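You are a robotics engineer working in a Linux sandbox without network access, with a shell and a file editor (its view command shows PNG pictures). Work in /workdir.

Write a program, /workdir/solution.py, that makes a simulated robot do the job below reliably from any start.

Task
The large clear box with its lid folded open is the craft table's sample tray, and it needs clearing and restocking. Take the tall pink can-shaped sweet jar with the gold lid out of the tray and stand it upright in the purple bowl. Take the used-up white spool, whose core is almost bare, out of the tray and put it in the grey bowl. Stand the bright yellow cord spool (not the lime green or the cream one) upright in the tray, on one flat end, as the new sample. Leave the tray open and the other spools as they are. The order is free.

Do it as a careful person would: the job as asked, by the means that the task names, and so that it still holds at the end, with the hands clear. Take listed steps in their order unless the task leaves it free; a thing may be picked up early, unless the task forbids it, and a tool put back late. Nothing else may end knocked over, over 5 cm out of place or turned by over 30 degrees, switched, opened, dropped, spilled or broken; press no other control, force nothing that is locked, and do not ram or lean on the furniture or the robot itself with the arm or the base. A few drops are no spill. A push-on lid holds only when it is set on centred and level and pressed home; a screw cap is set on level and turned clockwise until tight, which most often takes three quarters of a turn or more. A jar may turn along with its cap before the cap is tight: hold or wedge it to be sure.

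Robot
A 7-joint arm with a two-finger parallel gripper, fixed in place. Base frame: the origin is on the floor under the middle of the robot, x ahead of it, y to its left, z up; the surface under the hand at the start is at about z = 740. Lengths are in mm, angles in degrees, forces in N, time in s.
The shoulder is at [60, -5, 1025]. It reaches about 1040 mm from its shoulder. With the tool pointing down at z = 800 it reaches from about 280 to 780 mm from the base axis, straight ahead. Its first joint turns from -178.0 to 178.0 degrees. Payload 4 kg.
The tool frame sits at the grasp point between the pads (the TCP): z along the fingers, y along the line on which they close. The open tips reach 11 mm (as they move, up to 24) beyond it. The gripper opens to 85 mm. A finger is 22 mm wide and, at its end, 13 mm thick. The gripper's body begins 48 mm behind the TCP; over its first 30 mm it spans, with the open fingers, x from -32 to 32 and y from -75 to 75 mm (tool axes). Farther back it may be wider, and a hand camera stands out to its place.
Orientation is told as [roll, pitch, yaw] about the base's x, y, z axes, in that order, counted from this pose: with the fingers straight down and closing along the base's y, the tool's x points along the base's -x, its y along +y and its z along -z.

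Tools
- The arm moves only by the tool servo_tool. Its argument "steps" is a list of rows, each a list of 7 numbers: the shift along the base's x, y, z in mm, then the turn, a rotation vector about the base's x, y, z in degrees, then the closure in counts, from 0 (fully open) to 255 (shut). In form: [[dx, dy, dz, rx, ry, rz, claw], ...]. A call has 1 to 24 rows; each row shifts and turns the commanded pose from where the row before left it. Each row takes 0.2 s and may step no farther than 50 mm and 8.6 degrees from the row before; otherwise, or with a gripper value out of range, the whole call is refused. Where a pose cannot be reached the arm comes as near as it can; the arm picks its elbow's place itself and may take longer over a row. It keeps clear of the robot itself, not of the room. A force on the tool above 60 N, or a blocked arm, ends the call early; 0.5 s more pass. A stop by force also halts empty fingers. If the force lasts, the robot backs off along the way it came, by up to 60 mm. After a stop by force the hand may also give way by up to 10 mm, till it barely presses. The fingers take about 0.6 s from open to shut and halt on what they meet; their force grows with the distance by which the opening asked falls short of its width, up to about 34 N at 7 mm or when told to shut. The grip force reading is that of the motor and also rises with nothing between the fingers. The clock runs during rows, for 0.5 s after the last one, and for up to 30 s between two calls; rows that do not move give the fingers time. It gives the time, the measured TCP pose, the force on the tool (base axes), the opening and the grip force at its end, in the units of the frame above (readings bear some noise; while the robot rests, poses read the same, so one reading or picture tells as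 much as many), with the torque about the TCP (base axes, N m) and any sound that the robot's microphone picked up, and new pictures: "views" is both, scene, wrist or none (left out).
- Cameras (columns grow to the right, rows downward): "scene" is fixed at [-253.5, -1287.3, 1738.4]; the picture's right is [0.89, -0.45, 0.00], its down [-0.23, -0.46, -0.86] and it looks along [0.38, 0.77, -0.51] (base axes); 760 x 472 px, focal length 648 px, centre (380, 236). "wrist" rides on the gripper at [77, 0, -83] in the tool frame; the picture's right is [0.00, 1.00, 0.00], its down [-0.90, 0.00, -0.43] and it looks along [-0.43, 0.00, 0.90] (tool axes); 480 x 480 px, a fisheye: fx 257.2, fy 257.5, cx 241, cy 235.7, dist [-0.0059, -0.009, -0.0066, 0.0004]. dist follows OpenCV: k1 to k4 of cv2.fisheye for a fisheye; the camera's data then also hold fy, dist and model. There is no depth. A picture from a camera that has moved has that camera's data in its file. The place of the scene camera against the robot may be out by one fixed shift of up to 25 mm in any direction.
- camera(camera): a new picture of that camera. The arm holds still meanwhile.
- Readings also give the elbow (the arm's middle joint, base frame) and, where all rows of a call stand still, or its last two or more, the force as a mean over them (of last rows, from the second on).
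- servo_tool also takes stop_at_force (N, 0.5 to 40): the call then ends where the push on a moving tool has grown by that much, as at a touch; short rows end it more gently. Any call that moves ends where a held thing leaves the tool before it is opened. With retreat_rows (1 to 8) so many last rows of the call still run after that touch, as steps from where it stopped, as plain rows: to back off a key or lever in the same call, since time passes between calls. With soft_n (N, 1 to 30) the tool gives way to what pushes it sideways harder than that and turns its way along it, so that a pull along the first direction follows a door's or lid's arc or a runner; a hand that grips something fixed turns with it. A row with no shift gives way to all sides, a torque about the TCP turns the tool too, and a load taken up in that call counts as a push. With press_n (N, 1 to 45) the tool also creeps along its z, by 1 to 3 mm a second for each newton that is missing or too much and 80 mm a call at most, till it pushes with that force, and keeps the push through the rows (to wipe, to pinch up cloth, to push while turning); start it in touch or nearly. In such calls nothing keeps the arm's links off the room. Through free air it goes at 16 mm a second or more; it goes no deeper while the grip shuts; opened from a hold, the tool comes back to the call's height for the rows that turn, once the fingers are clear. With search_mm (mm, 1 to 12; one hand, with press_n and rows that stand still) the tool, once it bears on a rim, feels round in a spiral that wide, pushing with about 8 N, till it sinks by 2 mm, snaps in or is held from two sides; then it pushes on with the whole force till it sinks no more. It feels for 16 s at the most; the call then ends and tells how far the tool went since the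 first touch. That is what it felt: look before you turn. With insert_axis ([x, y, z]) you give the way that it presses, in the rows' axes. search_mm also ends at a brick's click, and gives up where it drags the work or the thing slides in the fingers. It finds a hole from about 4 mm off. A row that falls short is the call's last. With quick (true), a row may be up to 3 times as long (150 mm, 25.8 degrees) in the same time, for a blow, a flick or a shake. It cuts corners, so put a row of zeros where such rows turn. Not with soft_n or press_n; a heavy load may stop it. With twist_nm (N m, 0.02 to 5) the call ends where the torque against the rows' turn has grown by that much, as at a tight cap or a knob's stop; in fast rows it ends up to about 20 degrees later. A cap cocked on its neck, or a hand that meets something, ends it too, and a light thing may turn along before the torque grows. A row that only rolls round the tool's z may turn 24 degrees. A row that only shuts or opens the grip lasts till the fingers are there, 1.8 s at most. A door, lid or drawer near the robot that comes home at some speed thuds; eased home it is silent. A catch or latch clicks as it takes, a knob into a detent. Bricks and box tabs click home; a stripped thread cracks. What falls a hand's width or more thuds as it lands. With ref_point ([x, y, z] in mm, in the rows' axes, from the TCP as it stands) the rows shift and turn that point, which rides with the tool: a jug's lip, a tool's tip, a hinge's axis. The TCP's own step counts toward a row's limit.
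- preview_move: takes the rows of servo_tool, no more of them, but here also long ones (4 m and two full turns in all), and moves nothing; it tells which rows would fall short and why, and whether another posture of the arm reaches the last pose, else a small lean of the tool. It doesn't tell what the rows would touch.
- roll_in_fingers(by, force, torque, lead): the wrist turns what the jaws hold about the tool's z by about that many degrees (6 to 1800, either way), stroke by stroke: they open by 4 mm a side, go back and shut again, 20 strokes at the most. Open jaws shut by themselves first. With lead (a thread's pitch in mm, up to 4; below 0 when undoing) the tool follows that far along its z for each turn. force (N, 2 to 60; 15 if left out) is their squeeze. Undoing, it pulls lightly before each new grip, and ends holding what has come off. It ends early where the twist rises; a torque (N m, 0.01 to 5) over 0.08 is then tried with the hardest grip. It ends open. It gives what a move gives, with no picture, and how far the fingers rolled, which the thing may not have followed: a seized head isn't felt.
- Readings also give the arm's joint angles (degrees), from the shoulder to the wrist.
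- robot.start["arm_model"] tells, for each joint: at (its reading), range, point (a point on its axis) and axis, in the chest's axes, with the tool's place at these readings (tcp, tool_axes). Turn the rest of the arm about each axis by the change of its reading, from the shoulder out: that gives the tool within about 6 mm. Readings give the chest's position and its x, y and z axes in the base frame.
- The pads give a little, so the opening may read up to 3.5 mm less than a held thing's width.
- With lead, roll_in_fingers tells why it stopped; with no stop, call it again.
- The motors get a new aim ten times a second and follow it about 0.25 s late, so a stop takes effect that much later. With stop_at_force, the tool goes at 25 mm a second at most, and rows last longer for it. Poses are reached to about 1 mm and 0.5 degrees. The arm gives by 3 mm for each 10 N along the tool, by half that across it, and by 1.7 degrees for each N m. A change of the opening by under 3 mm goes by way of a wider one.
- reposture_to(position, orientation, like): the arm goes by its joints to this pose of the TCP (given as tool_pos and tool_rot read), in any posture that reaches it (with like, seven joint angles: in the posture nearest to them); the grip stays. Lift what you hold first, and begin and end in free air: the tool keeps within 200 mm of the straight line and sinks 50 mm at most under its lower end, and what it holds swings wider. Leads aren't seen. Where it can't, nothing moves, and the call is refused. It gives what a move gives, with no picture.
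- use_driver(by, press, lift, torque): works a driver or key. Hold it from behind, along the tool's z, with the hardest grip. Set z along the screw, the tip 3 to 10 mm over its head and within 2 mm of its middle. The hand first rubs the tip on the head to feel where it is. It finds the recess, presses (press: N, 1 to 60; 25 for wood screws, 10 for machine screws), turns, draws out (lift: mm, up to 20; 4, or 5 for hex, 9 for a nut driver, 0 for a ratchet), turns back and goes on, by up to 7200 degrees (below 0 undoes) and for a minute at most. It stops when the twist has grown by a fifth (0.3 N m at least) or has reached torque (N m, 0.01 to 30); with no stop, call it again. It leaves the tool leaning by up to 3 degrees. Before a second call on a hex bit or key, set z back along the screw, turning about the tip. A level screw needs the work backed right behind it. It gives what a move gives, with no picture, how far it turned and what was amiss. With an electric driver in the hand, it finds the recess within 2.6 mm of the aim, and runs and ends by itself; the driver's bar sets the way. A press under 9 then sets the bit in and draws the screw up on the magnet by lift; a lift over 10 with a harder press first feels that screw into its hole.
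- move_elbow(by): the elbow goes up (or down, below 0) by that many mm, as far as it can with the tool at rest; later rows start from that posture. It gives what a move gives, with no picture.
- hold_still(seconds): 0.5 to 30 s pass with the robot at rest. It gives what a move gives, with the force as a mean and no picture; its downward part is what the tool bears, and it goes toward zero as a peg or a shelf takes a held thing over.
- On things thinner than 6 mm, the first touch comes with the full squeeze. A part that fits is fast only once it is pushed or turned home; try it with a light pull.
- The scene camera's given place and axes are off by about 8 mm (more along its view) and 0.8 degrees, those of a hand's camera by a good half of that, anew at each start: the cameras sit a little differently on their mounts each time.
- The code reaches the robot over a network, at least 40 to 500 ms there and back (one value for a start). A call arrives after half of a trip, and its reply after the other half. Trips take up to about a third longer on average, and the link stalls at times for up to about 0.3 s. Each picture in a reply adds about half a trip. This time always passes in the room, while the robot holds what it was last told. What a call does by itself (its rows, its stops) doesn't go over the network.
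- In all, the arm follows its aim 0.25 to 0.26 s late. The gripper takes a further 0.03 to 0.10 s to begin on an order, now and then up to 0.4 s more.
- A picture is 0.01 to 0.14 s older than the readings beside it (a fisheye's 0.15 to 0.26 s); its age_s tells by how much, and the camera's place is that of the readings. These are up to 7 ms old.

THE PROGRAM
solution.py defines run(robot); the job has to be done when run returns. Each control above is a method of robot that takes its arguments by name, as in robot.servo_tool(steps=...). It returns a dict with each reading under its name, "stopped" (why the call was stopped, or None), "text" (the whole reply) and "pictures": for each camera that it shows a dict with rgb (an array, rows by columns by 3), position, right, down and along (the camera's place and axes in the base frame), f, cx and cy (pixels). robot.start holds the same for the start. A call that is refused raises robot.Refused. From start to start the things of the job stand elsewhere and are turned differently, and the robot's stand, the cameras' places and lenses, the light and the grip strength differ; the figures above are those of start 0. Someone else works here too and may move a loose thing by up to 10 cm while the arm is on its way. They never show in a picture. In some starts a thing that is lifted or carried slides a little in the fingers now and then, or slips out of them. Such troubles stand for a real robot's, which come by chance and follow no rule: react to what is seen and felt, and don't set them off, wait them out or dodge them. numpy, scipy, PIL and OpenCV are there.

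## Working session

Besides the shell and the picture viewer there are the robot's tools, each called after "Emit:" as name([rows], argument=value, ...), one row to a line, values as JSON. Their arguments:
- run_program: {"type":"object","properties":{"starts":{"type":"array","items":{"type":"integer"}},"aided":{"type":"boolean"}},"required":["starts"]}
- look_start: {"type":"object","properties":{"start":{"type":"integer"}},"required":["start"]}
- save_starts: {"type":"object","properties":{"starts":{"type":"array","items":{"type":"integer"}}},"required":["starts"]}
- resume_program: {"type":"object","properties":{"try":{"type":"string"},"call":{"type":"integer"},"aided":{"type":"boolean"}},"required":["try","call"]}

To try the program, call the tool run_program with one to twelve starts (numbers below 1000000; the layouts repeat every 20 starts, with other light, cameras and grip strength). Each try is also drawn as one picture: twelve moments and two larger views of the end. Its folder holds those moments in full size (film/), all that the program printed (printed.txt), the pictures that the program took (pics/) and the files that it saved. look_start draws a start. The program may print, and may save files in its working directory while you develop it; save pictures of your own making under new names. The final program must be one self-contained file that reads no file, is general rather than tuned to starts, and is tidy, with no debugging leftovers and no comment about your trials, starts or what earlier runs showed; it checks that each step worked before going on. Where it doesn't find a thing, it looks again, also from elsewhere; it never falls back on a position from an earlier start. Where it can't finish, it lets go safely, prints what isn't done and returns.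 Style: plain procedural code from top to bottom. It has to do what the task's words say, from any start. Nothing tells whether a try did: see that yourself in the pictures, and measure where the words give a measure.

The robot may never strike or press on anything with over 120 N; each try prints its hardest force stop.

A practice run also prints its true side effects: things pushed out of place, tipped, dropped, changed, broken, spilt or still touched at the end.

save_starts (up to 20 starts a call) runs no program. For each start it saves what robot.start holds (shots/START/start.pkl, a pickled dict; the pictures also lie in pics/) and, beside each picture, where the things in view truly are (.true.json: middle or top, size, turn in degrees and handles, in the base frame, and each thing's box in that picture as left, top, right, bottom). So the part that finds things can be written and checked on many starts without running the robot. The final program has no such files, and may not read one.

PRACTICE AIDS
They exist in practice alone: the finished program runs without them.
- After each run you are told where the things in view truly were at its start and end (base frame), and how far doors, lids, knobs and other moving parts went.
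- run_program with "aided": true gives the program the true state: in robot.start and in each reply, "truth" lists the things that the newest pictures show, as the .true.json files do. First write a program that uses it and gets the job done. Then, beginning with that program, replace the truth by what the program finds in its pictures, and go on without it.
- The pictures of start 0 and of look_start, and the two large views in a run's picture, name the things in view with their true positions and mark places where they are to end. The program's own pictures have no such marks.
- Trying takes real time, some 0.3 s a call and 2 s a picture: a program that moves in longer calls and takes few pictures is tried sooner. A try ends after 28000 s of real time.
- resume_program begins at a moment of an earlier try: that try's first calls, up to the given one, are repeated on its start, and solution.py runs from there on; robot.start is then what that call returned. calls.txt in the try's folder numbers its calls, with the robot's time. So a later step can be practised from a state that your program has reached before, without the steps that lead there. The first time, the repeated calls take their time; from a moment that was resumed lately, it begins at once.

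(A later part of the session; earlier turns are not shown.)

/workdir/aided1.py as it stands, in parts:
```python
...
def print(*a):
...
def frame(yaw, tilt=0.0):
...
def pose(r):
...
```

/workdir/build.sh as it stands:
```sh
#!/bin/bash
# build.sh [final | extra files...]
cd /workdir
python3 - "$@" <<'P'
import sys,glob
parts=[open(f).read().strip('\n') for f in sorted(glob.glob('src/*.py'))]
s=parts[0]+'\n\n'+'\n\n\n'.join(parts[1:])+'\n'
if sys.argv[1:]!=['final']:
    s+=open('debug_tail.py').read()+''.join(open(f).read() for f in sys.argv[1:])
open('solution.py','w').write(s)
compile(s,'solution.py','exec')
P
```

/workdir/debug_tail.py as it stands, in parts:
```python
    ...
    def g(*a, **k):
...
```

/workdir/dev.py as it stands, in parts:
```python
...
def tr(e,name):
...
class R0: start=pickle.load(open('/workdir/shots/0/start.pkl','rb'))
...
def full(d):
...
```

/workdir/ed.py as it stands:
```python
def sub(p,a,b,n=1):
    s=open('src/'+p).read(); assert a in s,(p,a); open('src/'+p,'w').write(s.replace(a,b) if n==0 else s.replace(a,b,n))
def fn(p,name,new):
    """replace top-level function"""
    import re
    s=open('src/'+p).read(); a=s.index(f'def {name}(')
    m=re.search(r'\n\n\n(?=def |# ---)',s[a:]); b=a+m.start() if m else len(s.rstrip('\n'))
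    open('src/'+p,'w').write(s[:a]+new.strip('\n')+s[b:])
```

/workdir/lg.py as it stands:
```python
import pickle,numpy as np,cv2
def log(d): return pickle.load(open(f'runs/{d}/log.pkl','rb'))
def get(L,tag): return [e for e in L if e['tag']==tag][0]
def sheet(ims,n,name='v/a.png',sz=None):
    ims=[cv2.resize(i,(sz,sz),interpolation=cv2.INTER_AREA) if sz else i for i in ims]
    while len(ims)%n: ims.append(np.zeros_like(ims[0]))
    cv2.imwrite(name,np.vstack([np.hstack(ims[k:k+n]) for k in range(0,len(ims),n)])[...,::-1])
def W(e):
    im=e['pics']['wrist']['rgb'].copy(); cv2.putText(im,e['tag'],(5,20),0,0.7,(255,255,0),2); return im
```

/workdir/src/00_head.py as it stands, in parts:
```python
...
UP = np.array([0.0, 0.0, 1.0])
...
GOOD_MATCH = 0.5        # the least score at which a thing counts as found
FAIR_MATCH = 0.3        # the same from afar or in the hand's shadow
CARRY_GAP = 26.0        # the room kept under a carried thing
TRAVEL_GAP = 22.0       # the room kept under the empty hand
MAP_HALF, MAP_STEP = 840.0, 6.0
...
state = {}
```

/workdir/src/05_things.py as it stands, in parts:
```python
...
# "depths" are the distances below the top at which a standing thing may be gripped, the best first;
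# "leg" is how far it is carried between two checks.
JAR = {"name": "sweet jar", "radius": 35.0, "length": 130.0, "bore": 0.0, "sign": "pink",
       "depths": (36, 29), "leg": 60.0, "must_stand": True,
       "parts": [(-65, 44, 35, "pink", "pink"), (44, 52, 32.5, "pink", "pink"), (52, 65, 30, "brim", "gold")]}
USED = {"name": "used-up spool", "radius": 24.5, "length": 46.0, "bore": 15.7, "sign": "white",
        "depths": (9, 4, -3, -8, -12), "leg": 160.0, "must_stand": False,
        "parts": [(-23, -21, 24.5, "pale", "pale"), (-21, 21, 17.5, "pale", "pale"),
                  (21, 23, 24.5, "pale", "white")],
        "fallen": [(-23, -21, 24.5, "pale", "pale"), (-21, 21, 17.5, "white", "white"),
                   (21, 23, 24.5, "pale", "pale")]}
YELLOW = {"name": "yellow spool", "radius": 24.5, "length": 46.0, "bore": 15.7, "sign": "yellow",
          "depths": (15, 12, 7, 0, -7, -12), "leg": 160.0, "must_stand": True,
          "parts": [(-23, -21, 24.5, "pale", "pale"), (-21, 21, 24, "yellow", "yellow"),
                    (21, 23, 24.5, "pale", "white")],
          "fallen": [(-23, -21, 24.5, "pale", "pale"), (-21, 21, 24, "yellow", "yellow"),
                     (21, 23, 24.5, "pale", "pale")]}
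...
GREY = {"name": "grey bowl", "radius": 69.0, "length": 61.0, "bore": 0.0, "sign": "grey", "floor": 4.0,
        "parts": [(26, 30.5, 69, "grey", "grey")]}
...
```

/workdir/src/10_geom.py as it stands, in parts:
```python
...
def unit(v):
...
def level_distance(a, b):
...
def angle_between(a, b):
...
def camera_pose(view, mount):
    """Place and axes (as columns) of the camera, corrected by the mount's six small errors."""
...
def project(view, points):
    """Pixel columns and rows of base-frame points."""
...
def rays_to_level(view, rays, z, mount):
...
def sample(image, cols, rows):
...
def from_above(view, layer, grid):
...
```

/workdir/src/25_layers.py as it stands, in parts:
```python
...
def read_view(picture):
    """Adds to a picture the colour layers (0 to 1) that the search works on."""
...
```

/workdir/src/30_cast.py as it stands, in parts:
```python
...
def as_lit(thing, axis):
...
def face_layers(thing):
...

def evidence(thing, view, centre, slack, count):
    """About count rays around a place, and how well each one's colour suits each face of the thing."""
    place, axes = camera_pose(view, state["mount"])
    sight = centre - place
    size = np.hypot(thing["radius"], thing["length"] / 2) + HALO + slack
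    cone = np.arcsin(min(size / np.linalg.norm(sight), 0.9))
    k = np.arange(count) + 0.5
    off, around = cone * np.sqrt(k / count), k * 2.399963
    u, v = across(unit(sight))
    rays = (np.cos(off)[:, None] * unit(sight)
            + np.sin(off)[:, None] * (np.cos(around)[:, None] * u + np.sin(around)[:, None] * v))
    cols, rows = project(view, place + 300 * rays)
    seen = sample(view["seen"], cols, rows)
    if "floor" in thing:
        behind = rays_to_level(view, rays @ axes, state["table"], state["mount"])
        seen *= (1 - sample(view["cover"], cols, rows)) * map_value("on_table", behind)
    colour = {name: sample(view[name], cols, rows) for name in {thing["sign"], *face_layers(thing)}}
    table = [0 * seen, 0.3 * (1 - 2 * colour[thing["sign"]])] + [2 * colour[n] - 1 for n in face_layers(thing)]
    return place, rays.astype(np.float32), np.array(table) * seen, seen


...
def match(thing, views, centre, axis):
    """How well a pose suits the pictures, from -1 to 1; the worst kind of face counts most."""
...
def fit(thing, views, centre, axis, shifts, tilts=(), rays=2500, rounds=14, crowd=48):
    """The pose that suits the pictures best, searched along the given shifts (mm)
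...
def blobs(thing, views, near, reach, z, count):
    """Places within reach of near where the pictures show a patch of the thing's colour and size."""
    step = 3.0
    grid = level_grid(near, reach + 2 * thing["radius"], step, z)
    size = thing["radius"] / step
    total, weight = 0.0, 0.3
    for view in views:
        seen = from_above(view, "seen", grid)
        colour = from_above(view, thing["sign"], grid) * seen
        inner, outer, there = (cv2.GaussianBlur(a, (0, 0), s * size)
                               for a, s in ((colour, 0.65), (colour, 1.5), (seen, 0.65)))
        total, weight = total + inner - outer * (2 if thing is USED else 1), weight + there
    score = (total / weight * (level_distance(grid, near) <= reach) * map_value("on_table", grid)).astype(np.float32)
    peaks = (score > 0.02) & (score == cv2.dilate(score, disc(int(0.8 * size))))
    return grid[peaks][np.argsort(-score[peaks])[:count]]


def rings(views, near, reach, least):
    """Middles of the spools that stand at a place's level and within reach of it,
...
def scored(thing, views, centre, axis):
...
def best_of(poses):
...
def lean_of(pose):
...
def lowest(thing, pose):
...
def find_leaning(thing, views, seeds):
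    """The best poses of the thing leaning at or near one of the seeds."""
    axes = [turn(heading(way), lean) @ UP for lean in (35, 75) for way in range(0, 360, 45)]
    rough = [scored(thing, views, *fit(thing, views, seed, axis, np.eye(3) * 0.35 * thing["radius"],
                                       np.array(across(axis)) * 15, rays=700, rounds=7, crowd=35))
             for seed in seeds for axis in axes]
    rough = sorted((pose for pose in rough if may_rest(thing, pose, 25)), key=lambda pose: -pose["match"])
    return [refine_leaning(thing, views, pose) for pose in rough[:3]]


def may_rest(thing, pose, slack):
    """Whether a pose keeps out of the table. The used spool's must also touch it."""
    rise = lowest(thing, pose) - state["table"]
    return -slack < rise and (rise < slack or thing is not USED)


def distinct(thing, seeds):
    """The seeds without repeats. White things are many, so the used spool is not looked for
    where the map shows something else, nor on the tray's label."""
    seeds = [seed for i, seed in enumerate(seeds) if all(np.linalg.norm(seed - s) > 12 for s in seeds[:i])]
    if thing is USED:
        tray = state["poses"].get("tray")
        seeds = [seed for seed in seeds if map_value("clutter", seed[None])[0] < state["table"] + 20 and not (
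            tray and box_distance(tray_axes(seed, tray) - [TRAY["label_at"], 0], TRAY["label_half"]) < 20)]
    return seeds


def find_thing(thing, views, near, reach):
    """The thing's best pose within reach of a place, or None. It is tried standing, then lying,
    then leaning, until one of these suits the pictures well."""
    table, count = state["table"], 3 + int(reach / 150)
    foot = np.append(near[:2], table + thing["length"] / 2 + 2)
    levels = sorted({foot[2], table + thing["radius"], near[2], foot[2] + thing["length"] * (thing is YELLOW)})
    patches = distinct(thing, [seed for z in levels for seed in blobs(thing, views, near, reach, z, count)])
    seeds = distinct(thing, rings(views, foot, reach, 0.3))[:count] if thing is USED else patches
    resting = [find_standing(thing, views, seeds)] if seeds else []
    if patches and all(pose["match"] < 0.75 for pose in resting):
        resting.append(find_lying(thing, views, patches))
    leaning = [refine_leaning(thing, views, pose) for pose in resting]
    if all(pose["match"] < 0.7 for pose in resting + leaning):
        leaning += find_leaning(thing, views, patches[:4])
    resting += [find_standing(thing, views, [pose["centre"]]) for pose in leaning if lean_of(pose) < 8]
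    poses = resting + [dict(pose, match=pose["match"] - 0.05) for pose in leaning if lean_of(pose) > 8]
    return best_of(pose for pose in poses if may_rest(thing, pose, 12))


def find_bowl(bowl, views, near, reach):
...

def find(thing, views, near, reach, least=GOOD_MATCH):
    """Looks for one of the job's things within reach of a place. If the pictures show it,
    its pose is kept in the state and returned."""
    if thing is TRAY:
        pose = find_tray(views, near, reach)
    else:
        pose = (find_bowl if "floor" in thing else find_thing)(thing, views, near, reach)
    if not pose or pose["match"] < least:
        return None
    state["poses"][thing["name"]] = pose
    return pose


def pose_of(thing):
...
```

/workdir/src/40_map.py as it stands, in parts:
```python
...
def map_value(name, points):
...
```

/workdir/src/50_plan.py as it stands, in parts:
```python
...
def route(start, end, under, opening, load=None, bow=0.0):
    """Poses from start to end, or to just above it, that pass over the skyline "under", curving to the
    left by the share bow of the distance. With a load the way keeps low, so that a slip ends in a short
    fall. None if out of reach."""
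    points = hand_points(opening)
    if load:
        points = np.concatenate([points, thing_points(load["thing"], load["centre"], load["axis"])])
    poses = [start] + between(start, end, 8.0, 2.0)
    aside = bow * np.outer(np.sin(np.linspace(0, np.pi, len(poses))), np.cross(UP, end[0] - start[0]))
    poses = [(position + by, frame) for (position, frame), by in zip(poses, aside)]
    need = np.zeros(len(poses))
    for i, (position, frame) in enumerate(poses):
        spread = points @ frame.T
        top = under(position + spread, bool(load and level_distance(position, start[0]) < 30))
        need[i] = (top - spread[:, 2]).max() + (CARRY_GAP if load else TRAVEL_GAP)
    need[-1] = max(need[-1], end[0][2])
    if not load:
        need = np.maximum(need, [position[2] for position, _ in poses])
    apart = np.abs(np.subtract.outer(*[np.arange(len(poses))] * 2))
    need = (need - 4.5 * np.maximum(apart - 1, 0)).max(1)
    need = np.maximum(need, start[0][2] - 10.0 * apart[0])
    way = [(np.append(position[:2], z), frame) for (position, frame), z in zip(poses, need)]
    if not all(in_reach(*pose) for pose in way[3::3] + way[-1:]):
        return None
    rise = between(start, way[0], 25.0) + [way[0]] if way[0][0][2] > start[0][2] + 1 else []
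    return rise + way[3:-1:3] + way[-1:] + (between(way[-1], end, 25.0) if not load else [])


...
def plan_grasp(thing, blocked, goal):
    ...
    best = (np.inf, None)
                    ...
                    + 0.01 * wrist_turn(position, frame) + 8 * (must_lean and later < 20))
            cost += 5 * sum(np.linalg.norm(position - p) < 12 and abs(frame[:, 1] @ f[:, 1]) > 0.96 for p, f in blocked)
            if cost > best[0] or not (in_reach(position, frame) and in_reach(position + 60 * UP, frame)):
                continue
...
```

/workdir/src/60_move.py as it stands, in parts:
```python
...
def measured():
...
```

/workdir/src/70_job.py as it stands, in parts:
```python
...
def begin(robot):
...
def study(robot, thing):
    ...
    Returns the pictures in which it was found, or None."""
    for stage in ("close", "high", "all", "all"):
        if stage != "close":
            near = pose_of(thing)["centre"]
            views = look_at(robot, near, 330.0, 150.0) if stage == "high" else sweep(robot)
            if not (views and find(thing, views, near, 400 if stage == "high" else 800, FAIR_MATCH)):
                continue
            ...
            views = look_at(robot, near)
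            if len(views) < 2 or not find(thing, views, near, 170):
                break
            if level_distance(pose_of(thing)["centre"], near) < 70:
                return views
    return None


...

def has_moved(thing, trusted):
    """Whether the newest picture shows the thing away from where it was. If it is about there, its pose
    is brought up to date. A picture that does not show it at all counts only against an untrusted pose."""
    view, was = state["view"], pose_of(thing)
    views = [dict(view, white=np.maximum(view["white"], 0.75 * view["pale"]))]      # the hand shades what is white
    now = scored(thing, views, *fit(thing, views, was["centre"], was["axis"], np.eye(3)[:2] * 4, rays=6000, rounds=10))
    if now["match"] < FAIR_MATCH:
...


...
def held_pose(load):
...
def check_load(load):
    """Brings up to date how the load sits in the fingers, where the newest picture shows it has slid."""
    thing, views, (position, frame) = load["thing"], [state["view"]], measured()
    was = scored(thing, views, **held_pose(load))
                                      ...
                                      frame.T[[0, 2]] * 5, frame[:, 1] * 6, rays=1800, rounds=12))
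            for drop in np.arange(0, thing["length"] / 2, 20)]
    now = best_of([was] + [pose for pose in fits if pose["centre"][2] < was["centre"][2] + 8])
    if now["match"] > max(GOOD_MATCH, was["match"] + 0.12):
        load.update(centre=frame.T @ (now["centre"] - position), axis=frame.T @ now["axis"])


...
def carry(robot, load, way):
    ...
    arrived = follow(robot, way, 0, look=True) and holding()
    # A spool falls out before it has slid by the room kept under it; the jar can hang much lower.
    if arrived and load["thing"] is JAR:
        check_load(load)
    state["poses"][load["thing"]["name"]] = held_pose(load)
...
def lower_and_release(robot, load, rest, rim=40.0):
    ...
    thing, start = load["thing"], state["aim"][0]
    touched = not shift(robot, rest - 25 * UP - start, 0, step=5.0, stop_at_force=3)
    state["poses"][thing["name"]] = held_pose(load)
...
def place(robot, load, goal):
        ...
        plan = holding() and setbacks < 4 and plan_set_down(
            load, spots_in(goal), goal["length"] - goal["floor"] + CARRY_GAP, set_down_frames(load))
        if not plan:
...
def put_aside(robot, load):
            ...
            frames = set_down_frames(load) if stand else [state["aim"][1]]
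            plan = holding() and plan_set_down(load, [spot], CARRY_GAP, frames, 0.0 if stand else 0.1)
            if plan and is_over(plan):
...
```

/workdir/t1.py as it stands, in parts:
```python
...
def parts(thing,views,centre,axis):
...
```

```bash
cd /workdir && python3 - <<'P'
from dev import *
L=log('016_start11')
for t in (24,29,34,39,44,49):
    r=get(L,str(t))['r'];print(r['tool_pos'],r['wrist_force'],r['ft_torque'],r['stopped'][:150])
P
for d in 016_start3 016_start17 013_start10 013_start3; do grep -E "check_load" runs/$d/trace.txt | tr '\n' ' '; echo; done
cat > t11.py <<'P'
from t1 import *
import re,sys,time
# held-spool pictures: how does check_load behave
for d in sys.argv[1:]:
    T=open(f'runs/{d}/trace.txt').read().splitlines();L=log(d);begin(R0)
    load=None;o=[]
    for l in T:
        m=re.match(r'\s+pick (used-up|yellow) \S+ -> \{\[(.*?)\] \[(.*?)\]',l)
        if m: load=dict(thing=USED if m[1]=='used-up' else YELLOW,centre=np.array(eval(m[2]),float),axis=unit(eval(m[3])))
        m=re.match(r'#(\d+)(P?) .* g(\d+)',l)
        if m and load:
            if not 30<int(m[3])<55: load=None;continue
            if not m[2]: continue
            e=get(L,m[1]);state['mount'],state['table'],state['reading']=e['mount'],e['table'],e['r'];state['view']=read_view(e['pics']['wrist'])
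            thing=load['thing'];views=[state['view']];position,frame=measured()
            if 1: views=[dict(views[0], white=np.maximum(views[0]["white"], 0.75 * views[0]["pale"]))]
            was = scored(thing, views, **held_pose(load))
            fits = [scored(thing, views, *fit(thing, views, was["centre"] - drop * UP, was["axis"],frame.T[[0, 2]] * 5, frame[:, 1] * 6, rays=1800, rounds=12)) for drop in np.arange(0, thing["length"] / 2+10, 15)]
            now = best_of([pose for pose in fits if pose["centre"][2] < was["centre"][2] + 8])
            t=[x for x in tr(e,'used-up cord spool' if thing is USED else 'cord spool')]
            t=min(t,key=lambda x:np.linalg.norm(x['centre']-position))['centre'][2]-was['centre'][2] if t else np.nan
            o.append(f"{thing['name'][0]}{m[1]} {was['match']:.2f}>{now['match']:.2f} dz{now['centre'][2]-was['centre'][2]:.0f}/{t:.0f} a{angle_between(now['axis'],was['axis']):.0f}" if now else 'none')
    print(d,' | '.join(o))
P
python3 t11.py 016_start3 016_start9 016_start14 016_start15 016_start19 013_start10
```

```text
[294.1, 289.7, 814.1] [0.0, -0.3, 1.8] [0.13, 0.03, -0.02] stopped in row 8: the force on the tool changed by as much as was asked; the commanded pose now lies on the row's line, as far along as the tool got
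[294.4, 288.3, 815.3] [-0.3, -0.8, 1.3] [0.11, 0.0, -0.01] stopped in row 8: the force on the tool changed by as much as was asked; the commanded pose now lies on the row's line, as far along as the tool got
[293.5, 303.5, 785.1] [-0.4, 0.5, 1.1] [0.08, -0.04, 0.04] stopped in row 14: the force on the tool changed by as much as was asked; the commanded pose now lies on the row's line, as far along as the tool got
[295.2, 290.6, 811.9] [-0.9, 1.1, 1.3] [0.13, 0.03, -0.03] stopped in row 9: the force on the tool changed by as much as was asked; the commanded pose now lies on the row's line, as far along as the tool got
[294.4, 290.3, 795.4] [0.1, 0.4, 0.6] [0.03, -0.01, -0.01] stopped in row 12: the force on the tool changed by as much as was asked; the commanded pose now lies on the row's line, as far along as the tool got
[294.4, 289.6, 795.0] [-0.3, -0.3, 0.6] [0.02, -0.02, 0.0] stopped in row 11: the force on the tool changed by as much as was asked; the commanded pose now lies on the row's line, as far along as the tool got
  check_load  -> None {[1,0,29] [-0.0,0.0,-1.0]}    check_load  -> None {[0,0,31] [0.03,0.0,-1.0]}  
  check_load  -> None {[1,0,28] [-0.01,0.0,-1.0]}  
  check_load  -> None {[0,0,29] [0.0,0.0,-1.0]}    check_load  -> None {[-2,0,36] [0.01,-0.0,-1.0]}  
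  check_load  -> None {[0,0,29] [0.0,-0.0,-1.0]}    check_load  -> None {[0,0,31] [0.03,0.0,-1.0]}  
016_start3 u31 0.74>0.75 dz1/0 a1 | u32 0.70>0.71 dz3/1 a1 | none | none | none | none | y47 0.25>0.51 dz-18/-29 a3 | y48 -0.03>0.92 dz-27/-29 a1 | y49 -0.01>0.91 dz-27/-29 a5
016_start9 u30 0.79>0.81 dz1/-0 a0 | u31 0.57>0.53 dz0/-0 a6 | u32 0.33>0.32 dz5/-1 a3 | none | none | none | none | y48 0.83>0.83 dz-0/-1 a3 | y49 0.88>0.88 dz-1/-0 a1 | y50 0.90>0.91 dz-1/-1 a5
016_start14 u26 0.75>0.79 dz0/-5 a0 | u27 0.49>0.54 dz4/-4 a1 | none | none | none | y41 0.65>0.59 dz7/-4 a13 | y42 0.82>0.84 dz-0/-3 a0 | y43 0.89>0.91 dz0/-3 a3
016_start15 u25 0.76>0.77 dz-0/-3 a0 | u26 0.59>0.59 dz-0/-3 a1 | none | none | none | none | y41 0.55>0.55 dz0/-3 a8 | y42 0.80>0.81 dz-1/-2 a1 | y43 0.89>0.91 dz0/-2 a1
016_start19 u35 0.79>0.77 dz1/-2 a0 | u43 0.76>0.80 dz-1/-3 a0 | u44 0.65>0.68 dz2/-3 a1 | none | none | none | y78 0.33>0.80 dz-2/-3 a1 | y79 0.41>0.73 dz7/-4 a2 | y80 0.36>0.81 dz-1/-3 a0
013_start10 u26 0.72>0.74 dz2/-1 a0 | u27 0.61>0.65 dz2/-1 a1 | none | none | none | y41 0.31>0.30 dz2/-2 a21 | y42 0.83>0.85 dz-3/-3 a8 | y43 0.88>0.91 dz-3/-2 a7
```

```bash
cd /workdir && python3 - <<'P'
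from ed import *
sub('30_cast.py','''    if "floor" in thing:
        behind = rays_to_level(view, rays @ axes, state["table"], state["mount"])
        seen *= (1 - sample(view["cover"], cols, rows)) * map_value("on_table", behind)
''','''    seen = sample(view["seen"], cols, rows) * tells(thing, view, place + 300 * rays)
    if "floor" in thing:
        seen *= 1 - sample(view["cover"], cols, rows)
''')
sub('30_cast.py','''    seen = sample(view["seen"], cols, rows)
    seen =''','''    seen =''')
sub('30_cast.py','''def evidence(''','''def tells(thing, view, points):
    """Whether the colour seen at points says anything about the thing: beyond the table's edge,
    the room's floor looks just like a white or grey one."""
    if thing is not GREY and thing["sign"] != "white":
        return 1.0
    place = camera_pose(view, state["mount"])[0]
    stretch = (place[2] - state["table"]) / np.maximum(place[2] - points[..., 2:], 1)
    return map_value("on_table", place + (points - place) * stretch).astype(np.float32)


def evidence(''')
sub('30_cast.py','''        seen = from_above(view, "seen", grid)
        colour = from_above(view, thing["sign"], grid) * seen''','''        seen = from_above(view, "seen", grid) * tells(thing, view, grid)
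        colour = from_above(view, thing["sign"], grid) * seen''')
sub('30_cast.py','''    if thing is not GREY and thing["sign"] != "white":''','''    if thing["sign"] not in ("white", "grey"):''')
P
grep -n "find used" runs/01[25]*/trace.txt | grep -v UP | head -20; for d in 012_start8 015_start13; do grep -nE "^#[0-9]+P" runs/$d/trace.txt | awk -F: '{print $1":"$2}' | cut -d' ' -f1 | tr '\n' ' ' | cut -c1-500; echo; done
```

```text
runs/012_start8/trace.txt:85:  find used-up -> {[538,-105,767] [0.65,-0.76,0.0] 0.75}  
runs/012_start8/trace.txt:102:  find used-up -> {[538,-104,767] [-0.66,0.75,0.0] 0.74}  
runs/012_start8/trace.txt:119:  find used-up -> {[537,-106,767] [-0.66,0.75,0.0] 0.72}  
runs/012_start8/trace.txt:136:  find used-up -> {[538,-106,767] [0.66,-0.75,0.0] 0.72}  
runs/012_start8/trace.txt:153:  find used-up -> {[537,-107,767] [-0.66,0.75,0.0] 0.73}  
runs/012_start8/trace.txt:170:  find used-up -> {[537,-108,767] [0.66,-0.75,0.0] 0.72}  
runs/012_start8/trace.txt:187:  find used-up -> {[537,-108,767] [-0.66,0.75,0.0] 0.75}  
runs/012_start8/trace.txt:204:  find used-up -> {[537,-107,767] [-0.67,0.74,0.0] 0.69}  
runs/012_start8/trace.txt:221:  find used-up -> {[537,-107,767] [0.68,-0.73,0.0] 0.71}  
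runs/012_start8/trace.txt:303:  find used-up -> {[537,-107,767] [-0.67,0.74,0.0] 0.75}  
runs/015_start13/trace.txt:69:  find used-up -> {[428,-140,767] [1.0,0.0,0.0] 0.56}  [4s]
runs/015_start13/trace.txt:90:  find used-up -> {[433,-419,767] [0.92,0.39,0.0] 0.73}  
1:#0P 3:#2P 4:#3P 5:#4P 6:#5P 14:#6P 15:#7P 21:#8P 22:#9P 26:#11P 28:#12P 29:#13P 30:#14P 31:#15P 34:#16P 37:#17P 39:#18P 43:#21P 44:#22P 49:#23P 50:#24P 54:#25P 60:#29P 61:#30P 68:#34P 69:#35P 75:#37P 76:#38P 77:#39P 83:#44P 84:#45P 89:#46P 90:#47P 100:#52P 101:#53P 106:#54P 107:#55P 117:#60P 118:#61P 123:#62P 124:#63P 134:#68P 135:#69P 140:#70P 141:#71P 151:#76P 152:#77P 157:#78P 158:#79P 168:#84P 169:#85P 174:#86P 175:#87P 185:#92P 186:#93P 191:#94P 192:#95P 202:#100P 203:#101P 208:#102P 209:

1:#0P 3:#2P 4:#3P 5:#4P 6:#5P 14:#6P 15:#7P 21:#8P 22:#9P 26:#11P 28:#12P 31:#13P 34:#14P 36:#15P 41:#19P 42:#20P 47:#21P 48:#22P 55:#26P 56:#27P 60:#29P 67:#35P 68:#36P 73:#37P 74:#38P 78:#40P 79:#41P 82:#42P 88:#46P 89:#47P 94:#48P 95:#49P 99:#50P 100:#51P 104:#53P 105:#54P 107:#55P 109:#56P 112:#57P 115:#58P 124:#65P 125:#66P 130:#67P 131:#68P 136:#70P 137:#71P 141:#73P 148:#79P 149:#80P 153:#81P 154:#82P 160:#84P 161:#85P 163:#86P 167:#90P 168:#91P 172:#92P 173:#93P 179:#95P 181:#97P 188:#10
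```

```bash
cd /workdir && cat > t10.py <<'P'
from t1 import *
import time
base=USED['fallen']
var={'base':base,'split':[base[0],(-21,-13,17.5,'pale','pale'),(-13,13,17.5,'white','white'),(13,21,17.5,'pale','pale'),base[2]]}
ims=[]
for d,tag,near,reach in (('016_start19',48,(275,-378,850.),170),('016_start19',50,(275,-378,850.),400),('016_start19',58,(265,-395,767.),100),('016_start19',53,(275,-378,850.),800),('015_start13',36,(428,-140,767.),170),('015_start13',47,(433,-419,767.),170),('016_start14',33,(387,-184,767.),170)):
    V=full(d)(tag)
    for k,f in var.items():
        USED['fallen']=f;t=time.time()
        p=find_thing(USED,V,np.array(near),reach)
        print(d,tag,k,p and (np.round(p['centre']),np.round(p['axis'],2),round(p['match'],2),parts(as_lit(USED,p['axis']),V,p['centre'],p['axis'])),round(time.time()-t))
    if p:
      for v in V[:1]:
        c,r=project(v,p['centre'][None]);c,r=int(c[0]),int(r[0]);c=min(max(c,45),434);r=min(max(r,45),434)
        for im in (v['rgb'],(np.dstack([v['white']]*3)*255).astype(np.uint8)): ims.append(cv2.resize(im[r-45:r+45,c-45:c+45],(200,200),interpolation=0))
sheet(ims,6)
P
python3 t10.py
```

```text
016_start19 48 base (array([ 226., -256.,  778.]), array([-0.29,  0.16,  0.94]), np.float64(0.74), {'bore': (0.79, 0.05), 'halo': (0.94, 0.59), 'pale': (0.73, 0.91), 'white': (0.55, 0.04)}) 8
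016_start19 48 split (array([ 226., -256.,  778.]), array([-0.29,  0.16,  0.94]), np.float64(0.74), {'bore': (0.79, 0.05), 'halo': (0.94, 0.59), 'pale': (0.73, 0.91), 'white': (0.55, 0.04)}) 9
016_start19 50 base (array([ 227., -261.,  767.]), array([ 0.95, -0.3 ,  0.  ]), np.float64(0.59), {'bore': (1.0, 0.11), 'halo': (0.99, 0.83), 'pale': (0.5, 0.27), 'white': (0.45, 0.62)}) 9
016_start19 50 split (array([ 227., -261.,  767.]), array([-0.96,  0.29,  0.  ]), np.float64(0.68), {'bore': (1.0, 0.11), 'halo': (0.99, 0.83), 'pale': (0.7, 0.46), 'white': (0.55, 0.42)}) 12
016_start19 58 base (array([ 216., -477.,  771.]), array([0., 0., 1.]), np.float64(-0.17), {'bore': (0.99, 0.3), 'halo': (0.88, 0.59), 'pale': (0.99, 0.35), 'white': (-0.85, 0.35)}) 1
016_start19 58 split (array([ 216., -477.,  771.]), array([0., 0., 1.]), np.float64(-0.17), {'bore': (0.99, 0.3), 'halo': (0.88, 0.59), 'pale': (0.99, 0.35), 'white': (-0.85, 0.35)}) 1
016_start19 53 base (array([ 225., -262.,  767.]), array([ 0.97, -0.23,  0.  ]), np.float64(0.73), {'bore': (1.0, 0.31), 'halo': (1.0, 0.88), 'pale': (0.63, 0.57), 'white': (0.71, 0.11)}) 7
016_start19 53 split (array([ 223., -262.,  764.]), array([-0.97,  0.25,  0.03]), np.float64(0.67), {'bore': (1.0, 0.3), 'halo': (1.0, 0.88), 'pale': (0.69, 0.59), 'white': (0.61, 0.11)}) 7
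015_start13 36 base (array([ 428., -140.,  767.]), array([-1.,  0.,  0.]), np.float64(0.55), {'bore': (1.0, 0.04), 'halo': (1.0, 0.95), 'pale': (0.53, 0.24), 'white': (0.45, 0.72)}) 5
015_start13 36 split (array([ 427., -140.,  767.]), array([1.  , 0.01, 0.  ]), np.float64(0.72), {'bore': (1.0, 0.04), 'halo': (1.0, 0.95), 'pale': (0.8, 0.5), 'white': (0.63, 0.46)}) 2
015_start13 47 base (array([ 433., -419.,  767.]), array([0.92, 0.39, 0.  ]), np.float64(0.73), {'bore': (0.93, 0.08), 'halo': (0.89, 0.84), 'pale': (1.0, 0.31), 'white': (0.61, 0.61)}) 2
015_start13 47 split (array([ 433., -419.,  767.]), array([0.73, 0.68, 0.  ]), np.float64(0.84), {'bore': (0.94, 0.09), 'halo': (0.82, 0.83), 'pale': (1.0, 0.52), 'white': (0.8, 0.4)}) 2
016_start14 33 base (array([ 387., -184.,  771.]), array([0., 0., 1.]), np.float64(0.9), {'bore': (0.95, 0.32), 'halo': (0.95, 0.55), 'pale': (1.0, 0.23), 'white': (0.86, 0.45)}) 1
016_start14 33 split (array([ 387., -184.,  771.]), array([0., 0., 1.]), np.float64(0.9), {'bore': (0.95, 0.32), 'halo': (0.95, 0.55), 'pale': (1.0, 0.23), 'white': (0.86, 0.45)}) 1
```

View /workdir/v/a.png

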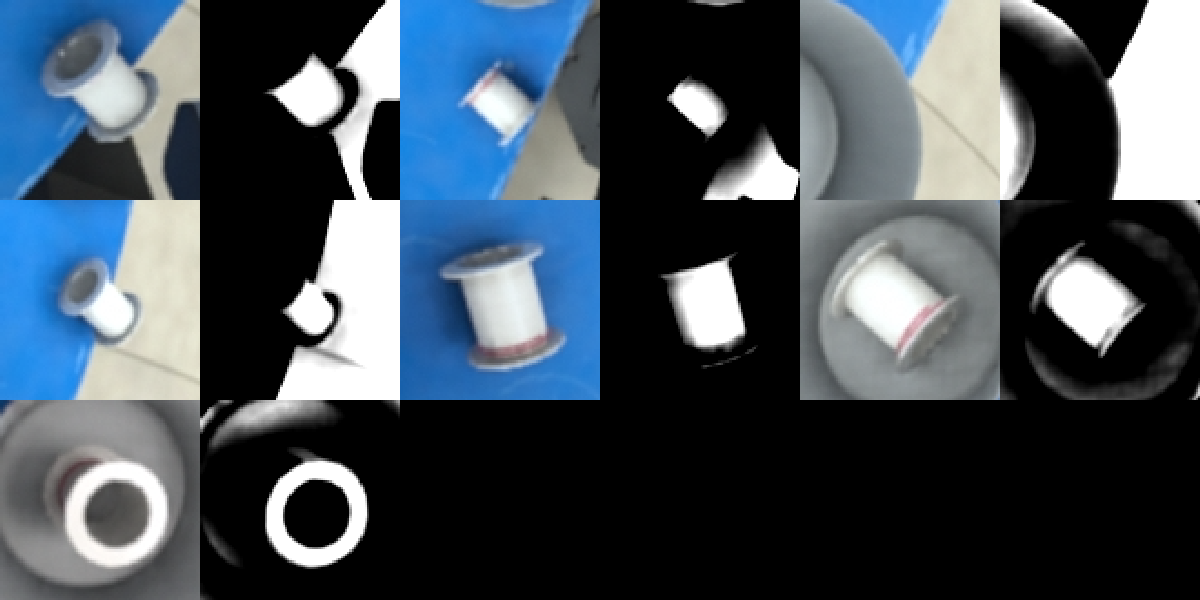

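```bash
cd /workdir && python3 - <<'P'
from ed import *
fn('30_cast.py','tells','''def against_table(view, points):
    """Whether the camera sees points against the table. The floor beyond its edge looks white or grey."""
    place = camera_pose(view, state["mount"])[0]
    stretch = (place[2] - state["table"]) / np.maximum(place[2] - points[..., 2:], 1)
    return map_value("on_table", place + (points - place) * stretch).astype(np.float32)''')
sub('30_cast.py','''    seen = sample(view["seen"], cols, rows) * tells(thing, view, place + 300 * rays)
    if "floor" in thing:
        seen *= 1 - sample(view["cover"], cols, rows)
''','''    seen, backed = sample(view["seen"], cols, rows), against_table(view, place + 300 * rays)
    if "floor" in thing:
        seen *= backed * (1 - sample(view["cover"], cols, rows))
''')
sub('30_cast.py','''    table = [0 * seen, 0.3 * (1 - 2 * colour[thing["sign"]])] + [2 * colour[n] - 1 for n in face_layers(thing)]
''','''    beside = colour[thing["sign"]] * (backed if thing["sign"] == "white" else 1)
    table = [0 * seen, 0.3 * (1 - 2 * beside)] + [2 * colour[name] - 1 for name in face_layers(thing)]
''')
sub('30_cast.py','''* tells(thing, view, grid)''','''* (against_table(view, grid) if thing is USED else 1)''')
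sub('30_cast.py','''    """Whether a pose keeps out of the table. The used spool's must also touch it."""
    rise = lowest(thing, pose) - state["table"]
    return -slack < rise and (rise < slack or thing is not USED)''','''    """Whether a pose is over the table and keeps out of it. The used spool's must also touch it."""
    rise = lowest(thing, pose) - state["table"]
    return map_value("on_table", pose["centre"][None])[0] > 0 and -slack < rise and (rise < slack or thing is not USED)''')
sub('05_things.py','''        "fallen": [(-23, -21, 24.5, "pale", "pale"), (-21, 21, 17.5, "white", "white"),
                   (21, 23, 24.5, "pale", "pale")]}''','''        "fallen": [(-23, -21, 24.5, "pale", "pale"), (-21, -13, 17.5, "pale", "pale"),
                   (-13, 13, 17.5, "white", "white"), (13, 21, 17.5, "pale", "pale"), (21, 23, 24.5, "pale", "pale")]}''')
P
sed -i "s/^var=.*/var={'split':base}/" t10.py; python3 t10.py; python3 - <<'P'
from t1 import *
for d in ('016_start19','016_start14','016_start3'):
    full(d)
    for y in (-400,-260,0,300,560): 
        xs=np.arange(150,260,2.); v=map_value('on_table',np.column_stack([xs,xs*0+y,xs*0])); print(xs[np.argmax(v>0)],end=' ')
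    print()
P
```

```text
016_start19 48 split (array([ 226., -261.,  767.]), array([-0.95,  0.31,  0.  ]), np.float64(0.68), {'bore': (0.97, 0.12), 'halo': (1.0, 0.66), 'pale': (0.84, 0.53), 'white': (0.53, 0.35)}) 4
016_start19 50 split (array([ 226., -261.,  767.]), array([ 0.95, -0.3 ,  0.  ]), np.float64(0.72), {'bore': (1.0, 0.09), 'halo': (0.99, 0.85), 'pale': (0.8, 0.51), 'white': (0.6, 0.4)}) 5
016_start19 58 split None 1
016_start19 53 split (array([ 224., -262.,  767.]), array([ 0.98, -0.22,  0.  ]), np.float64(0.87), {'bore': (0.99, 0.17), 'halo': (1.0, 0.75), 'pale': (0.83, 0.57), 'white': (0.82, 0.26)}) 6
015_start13 36 split (array([ 427., -140.,  767.]), array([1.  , 0.01, 0.  ]), np.float64(0.72), {'bore': (1.0, 0.04), 'halo': (1.0, 0.95), 'pale': (0.8, 0.5), 'white': (0.63, 0.46)}) 2
015_start13 47 split (array([ 433., -419.,  767.]), array([0.73, 0.68, 0.  ]), np.float64(0.84), {'bore': (0.94, 0.09), 'halo': (0.82, 0.83), 'pale': (1.0, 0.52), 'white': (0.8, 0.4)}) 2
016_start14 33 split (array([ 387., -184.,  771.]), array([0., 0., 1.]), np.float64(0.9), {'bore': (0.95, 0.32), 'halo': (0.95, 0.55), 'pale': (1.0, 0.23), 'white': (0.86, 0.45)}) 1
202.0 202.0 202.0 202.0 208.0 
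202.0 202.0 202.0 202.0 202.0 
202.0 202.0 196.0 190.0 202.0 
```

```bash
cd /workdir && python3 - <<'P'
from ed import *
fn('30_cast.py','may_rest','''def may_rest(thing, pose, slack):
    """Whether a pose is over the table and keeps out of it. The used spool's must also touch it."""
    rise, over = lowest(thing, pose) - state["table"], map_value("on_table", pose["centre"][None])[0] > 0
    return over and -slack < rise and (rise < slack or thing is not USED)''')
sub('30_cast.py','''def distinct(thing, seeds):
    """The seeds without repeats. White things are many, so the used spool is not looked for
    where the map shows something else, nor on the tray's label."""
    seeds = [seed for i, seed in enumerate(seeds) if all(np.linalg.norm(seed - s) > 12 for s in seeds[:i])]
''','''def distinct(thing, seeds, shun):
    """The seeds without repeats, and away from the places to shun. White things are many, so the
    used spool is not looked for where the map shows something else, nor on the tray's label."""
    seeds = [seed for i, seed in enumerate(seeds) if all(np.linalg.norm(seed - s) > 12 for s in seeds[:i])
             and all(level_distance(seed, place) > 50 for place in shun)]
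''')
sub('30_cast.py','def find_thing(thing, views, near, reach):','def find_thing(thing, views, near, reach, shun=()):')
sub('30_cast.py','''for seed in blobs(thing, views, near, reach, z, count)])''','''for seed in blobs(thing, views, near, reach, z, count)], shun)''')
sub('30_cast.py','''distinct(thing, rings(views, foot, reach, 0.3))[:count]''','''distinct(thing, rings(views, foot, reach, 0.3), shun)[:count]''')
sub('30_cast.py','def find(thing, views, near, reach, least=GOOD_MATCH):','def find(thing, views, near, reach, least=GOOD_MATCH, shun=()):')
sub('30_cast.py','''    else:
        pose = (find_bowl if "floor" in thing else find_thing)(thing, views, near, reach)
''','''    elif "floor" in thing:
        pose = find_bowl(thing, views, near, reach)
    else:
        pose = find_thing(thing, views, near, reach, shun)
''')
sub('70_job.py','''    for stage in ("close", "high", "all", "all"):
''','''    wrong = []
    for stage in ("close", "high", "all", "all"):
''')
sub('70_job.py','''800, FAIR_MATCH)):''','''800, FAIR_MATCH, wrong)):''')
sub('70_job.py','''            if len(views) < 2 or not find(thing, views, near, 170):
                break
''','''            if len(views) < 2 or not find(thing, views, near, 170):
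                wrong += [near] if stage != "close" else []
                break
''')
# gaps
sub('00_head.py','''CARRY_GAP = 26.0        # the room kept under a carried thing
''','')
sub('05_things.py','''# "leg" is how far it is carried between two checks.''','''# "leg" is how far it is carried between two checks and "gap" the room kept under it meanwhile.''')
sub('05_things.py','''"depths": (36, 29), "leg": 60.0,''','''"depths": (40, 34, 28), "leg": 60.0, "gap": 15.0,''')
sub('05_things.py','''"leg": 160.0,''','''"leg": 160.0, "gap": 26.0,''',0)
sub('50_plan.py','(CARRY_GAP if load else TRAVEL_GAP)','(load["thing"]["gap"] if load else TRAVEL_GAP)')
sub('70_job.py','goal["floor"] + CARRY_GAP','goal["floor"] + load["thing"]["gap"]')
sub('70_job.py','[spot], CARRY_GAP,','[spot], load["thing"]["gap"],')
sub('70_job.py','''    # A spool falls out before it has slid by the room kept under it; the jar can hang much lower.
    if arrived and load["thing"] is JAR:
''','''    if arrived:
''')
sub('70_job.py','''    now = best_of([was] + [pose for pose in fits if pose["centre"][2] < was["centre"][2] + 8])
''','''    # The fingers hide much of a spool, so only a clear drop counts for one.
    highest = was["centre"][2] + (8 if thing is JAR else -10)
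    now = best_of([was] + [pose for pose in fits if pose["centre"][2] < highest])
''')
sub('70_job.py','''for drop in np.arange(0, thing["length"] / 2, 20)]''','''for drop in np.linspace(0, thing["length"] / 4 + 25, 4)]''')
sub('70_job.py','''    view, was = state["view"], pose_of(thing)
    views = [dict(view, white=np.maximum(view["white"], 0.75 * view["pale"]))]      # the hand shades what is white
''','''    views, was = shaded_view(), pose_of(thing)
''')
sub('70_job.py','''def has_moved(''','''def shaded_view():
    """The newest picture, in a list, with allowance for the hand's shadow on what is white."""
    view = state["view"]
    return [dict(view, white=np.maximum(view["white"], 0.75 * view["pale"]))]


def has_moved(''')
sub('70_job.py','''load["thing"], [state["view"]], measured()''','''load["thing"], shaded_view(), measured()''')
sub('50_plan.py','''            cost += 5 * sum(np.linalg.norm(position - p) < 12 and abs(frame[:, 1] @ f[:, 1]) > 0.96 for p, f in blocked)
''','''            for place, way in blocked:
                cost += 5 * (np.linalg.norm(position - place) < 12 and abs(frame[:, 1] @ way[:, 1]) > 0.96)
                cost += 3 * (frame[:, 1] @ way[:, 1] > 0.7)
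''')
P
cat > t11.py <<'P'
from t1 import *
import re,sys,time
for d in sys.argv[1:]:
    T=open(f'runs/{d}/trace.txt').read().splitlines();L=log(d);full(d)
    load=None;o=[]
    for l in T:
        m=re.match(r'\s+pick (used-up|yellow) \S+ -> \{\[(.*?)\] \[(.*?)\]',l)
        if m: load=dict(thing=USED if m[1]=='used-up' else YELLOW,centre=np.array(eval(m[2]),float),axis=unit(eval(m[3])))
        m=re.match(r'#(\d+)(P?) .* g(\d+)',l)
        if m and load:
            if not 30<int(m[3])<55: load=None;continue
            if not m[2]: continue
            e=get(L,m[1]);state['mount'],state['table'],state['reading']=e['mount'],e['table'],e['r'];state['view']=read_view(e['pics']['wrist'])
            thing=load['thing'];c0=load['centre'];t0=time.time()
            check_load(load);was=held_pose(load)
            t=[x for x in tr(e,'used-up cord spool' if thing is USED else 'cord spool')]
            t=min(t,key=lambda x:np.linalg.norm(x['centre']-was['centre']))['centre'][2]-was['centre'][2] if t else np.nan
            o.append(f"{thing['name'][0]}{m[1]}"+('' if load['centre'] is c0 else f" CHANGED{np.round(load['centre']-c0)} lean{lean_of(was):.0f}")+(f' err{t:.0f}' if abs(t)>5 else ''))
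    print(d,' '.join(o),round(time.time()-t0,1))
P
python3 t11.py $(ls runs | grep -E "^01[36]")
```

```text
013_start10 u26 u27 u28 y39 y40 y41 y42 y43 0.4
013_start11 u33 u34 u35 u36 y48 y49 y50 0.4
013_start12 u44 u45 u46 y58 y59 y60 y61 y62 0.4
013_start2 u29 u30 u31 y43 y44 y45 y46 y47 0.4
013_start3 u31 u32 u33 u34 0.4
013_start9 u30 u31 u32 u33 0.5
016_start11 u58 u59 u60 u61 y72 y73 y74 y75 y76 0.5
016_start14 u26 u27 u28 y39 y40 y41 y42 y43 0.4
016_start15 u25 u26 u27 u28 y39 y40 y41 y42 y43 0.5
016_start16 u26 u27 u28 y39 y40 y41 y42 y43 0.5
016_start17 u25 u26 u27 y38 y39 y40 y41 y42 0.6
016_start18 u25 u26 u27 u28 y40 y41 y42 y43 y44 y45 0.5
016_start19 u35 u43 u44 y75 y76 y77 y78 y79 y80 0.5
016_start3 u31 u32 u33 u34 y45 y46 y47 err-29 y48 CHANGED[-6. -0. 27.] lean1 y49 0.5
016_start9 u30 u31 u32 u33 y45 y46 y47 y48 y49 y50 0.5
```

```bash
cd /workdir && cat > t12.py <<'P'
from t1 import *
d='016_start3';full(d);L=log(d);ims=[]
for tag in (46,47,48):
    e=get(L,str(tag));state['reading']=e['r'];state['view']=read_view(e['pics']['wrist'])
    load=dict(thing=YELLOW,centre=np.array([-8,0,9.]),axis=unit([.5,0,-.87]));h=held_pose(load)
    print(tag,[round(match(YELLOW,shaded_view(),h['centre']-dz*UP+(dz>0)*np.array([2,-1,0]),h['axis']),2) for dz in range(0,36,3)])
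    print(parts(YELLOW,shaded_view(),h['centre']-(29*UP-np.array([5,-2,0]))*(tag>46),h['axis']))
    v=state['view'];ims+=[v['rgb'][200:440,120:360],(np.dstack([v['yellow'],v['white'],v['seen']])*255).astype(np.uint8)[200:440,120:360]]
sheet(ims,6)
P
python3 t12.py
```

```text
46 [np.float64(0.29), np.float64(0.16), np.float64(0.14), np.float64(0.12), np.float64(0.08), np.float64(0.05), np.float64(0.03), np.float64(-0.0), np.float64(-0.04), np.float64(-0.07), np.float64(-0.1), np.float64(-0.13)]
{'bore': (0.0, 0.43), 'halo': (1.0, 0.49), 'pale': (0.0, 0.0), 'white': (0.72, 0.57), 'yellow': (0.0, 0.0)}
47 [np.float64(0.25), np.float64(0.29), np.float64(0.29), np.float64(0.32), np.float64(0.35), np.float64(0.38), np.float64(0.41), np.float64(0.45), np.float64(0.48), np.float64(0.51), np.float64(0.55), np.float64(0.58)]
{'bore': (0.39, 0.42), 'halo': (1.0, 0.55), 'pale': (0.0, 0.0), 'white': (0.89, 0.58), 'yellow': (0.0, 0.0)}
48 [np.float64(-0.03), np.float64(0.09), np.float64(0.1), np.float64(0.13), np.float64(0.16), np.float64(0.21), np.float64(0.26), np.float64(0.33), np.float64(0.39), np.float64(0.45), np.float64(0.52), np.float64(0.58)]
{'bore': (0.81, 0.42), 'halo': (1.0, 0.53), 'pale': (0.0, 0.0), 'white': (0.66, 0.58), 'yellow': (0.0, 0.0)}
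```

View /workdir/v/a.png

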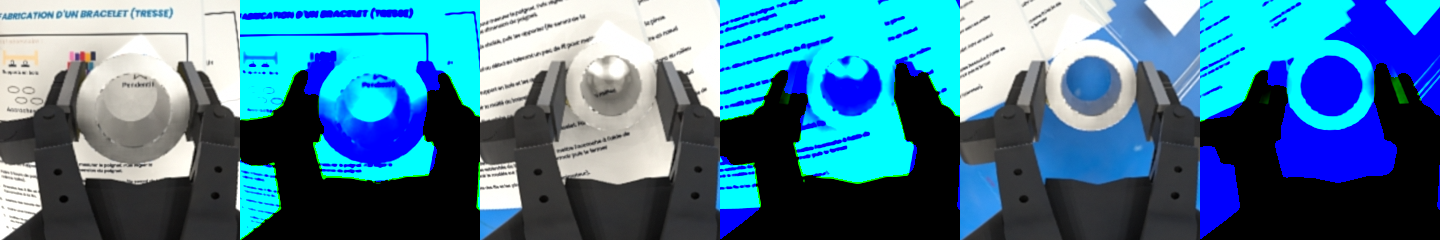

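```bash
cd /workdir && python3 - <<'P'
from ed import *
sub('70_job.py','''max(GOOD_MATCH, was["match"] + 0.12)''','''max(FAIR_MATCH, was["match"] + 0.12)''')
sub('70_job.py','''rest - 25 * UP - start''','''rest - 45 * UP - start''')
P
python3 t11.py $(ls runs | grep -E "^01[36]") | grep -E "CHANGED|err"; ./build.sh
```

```text
016_start3 u31 u32 u33 u34 y45 y46 y47 CHANGED[-1. -0. 18.] lean0 err-13 y48 CHANGED[-5.  0.  9.] lean2 y49 0.5
```

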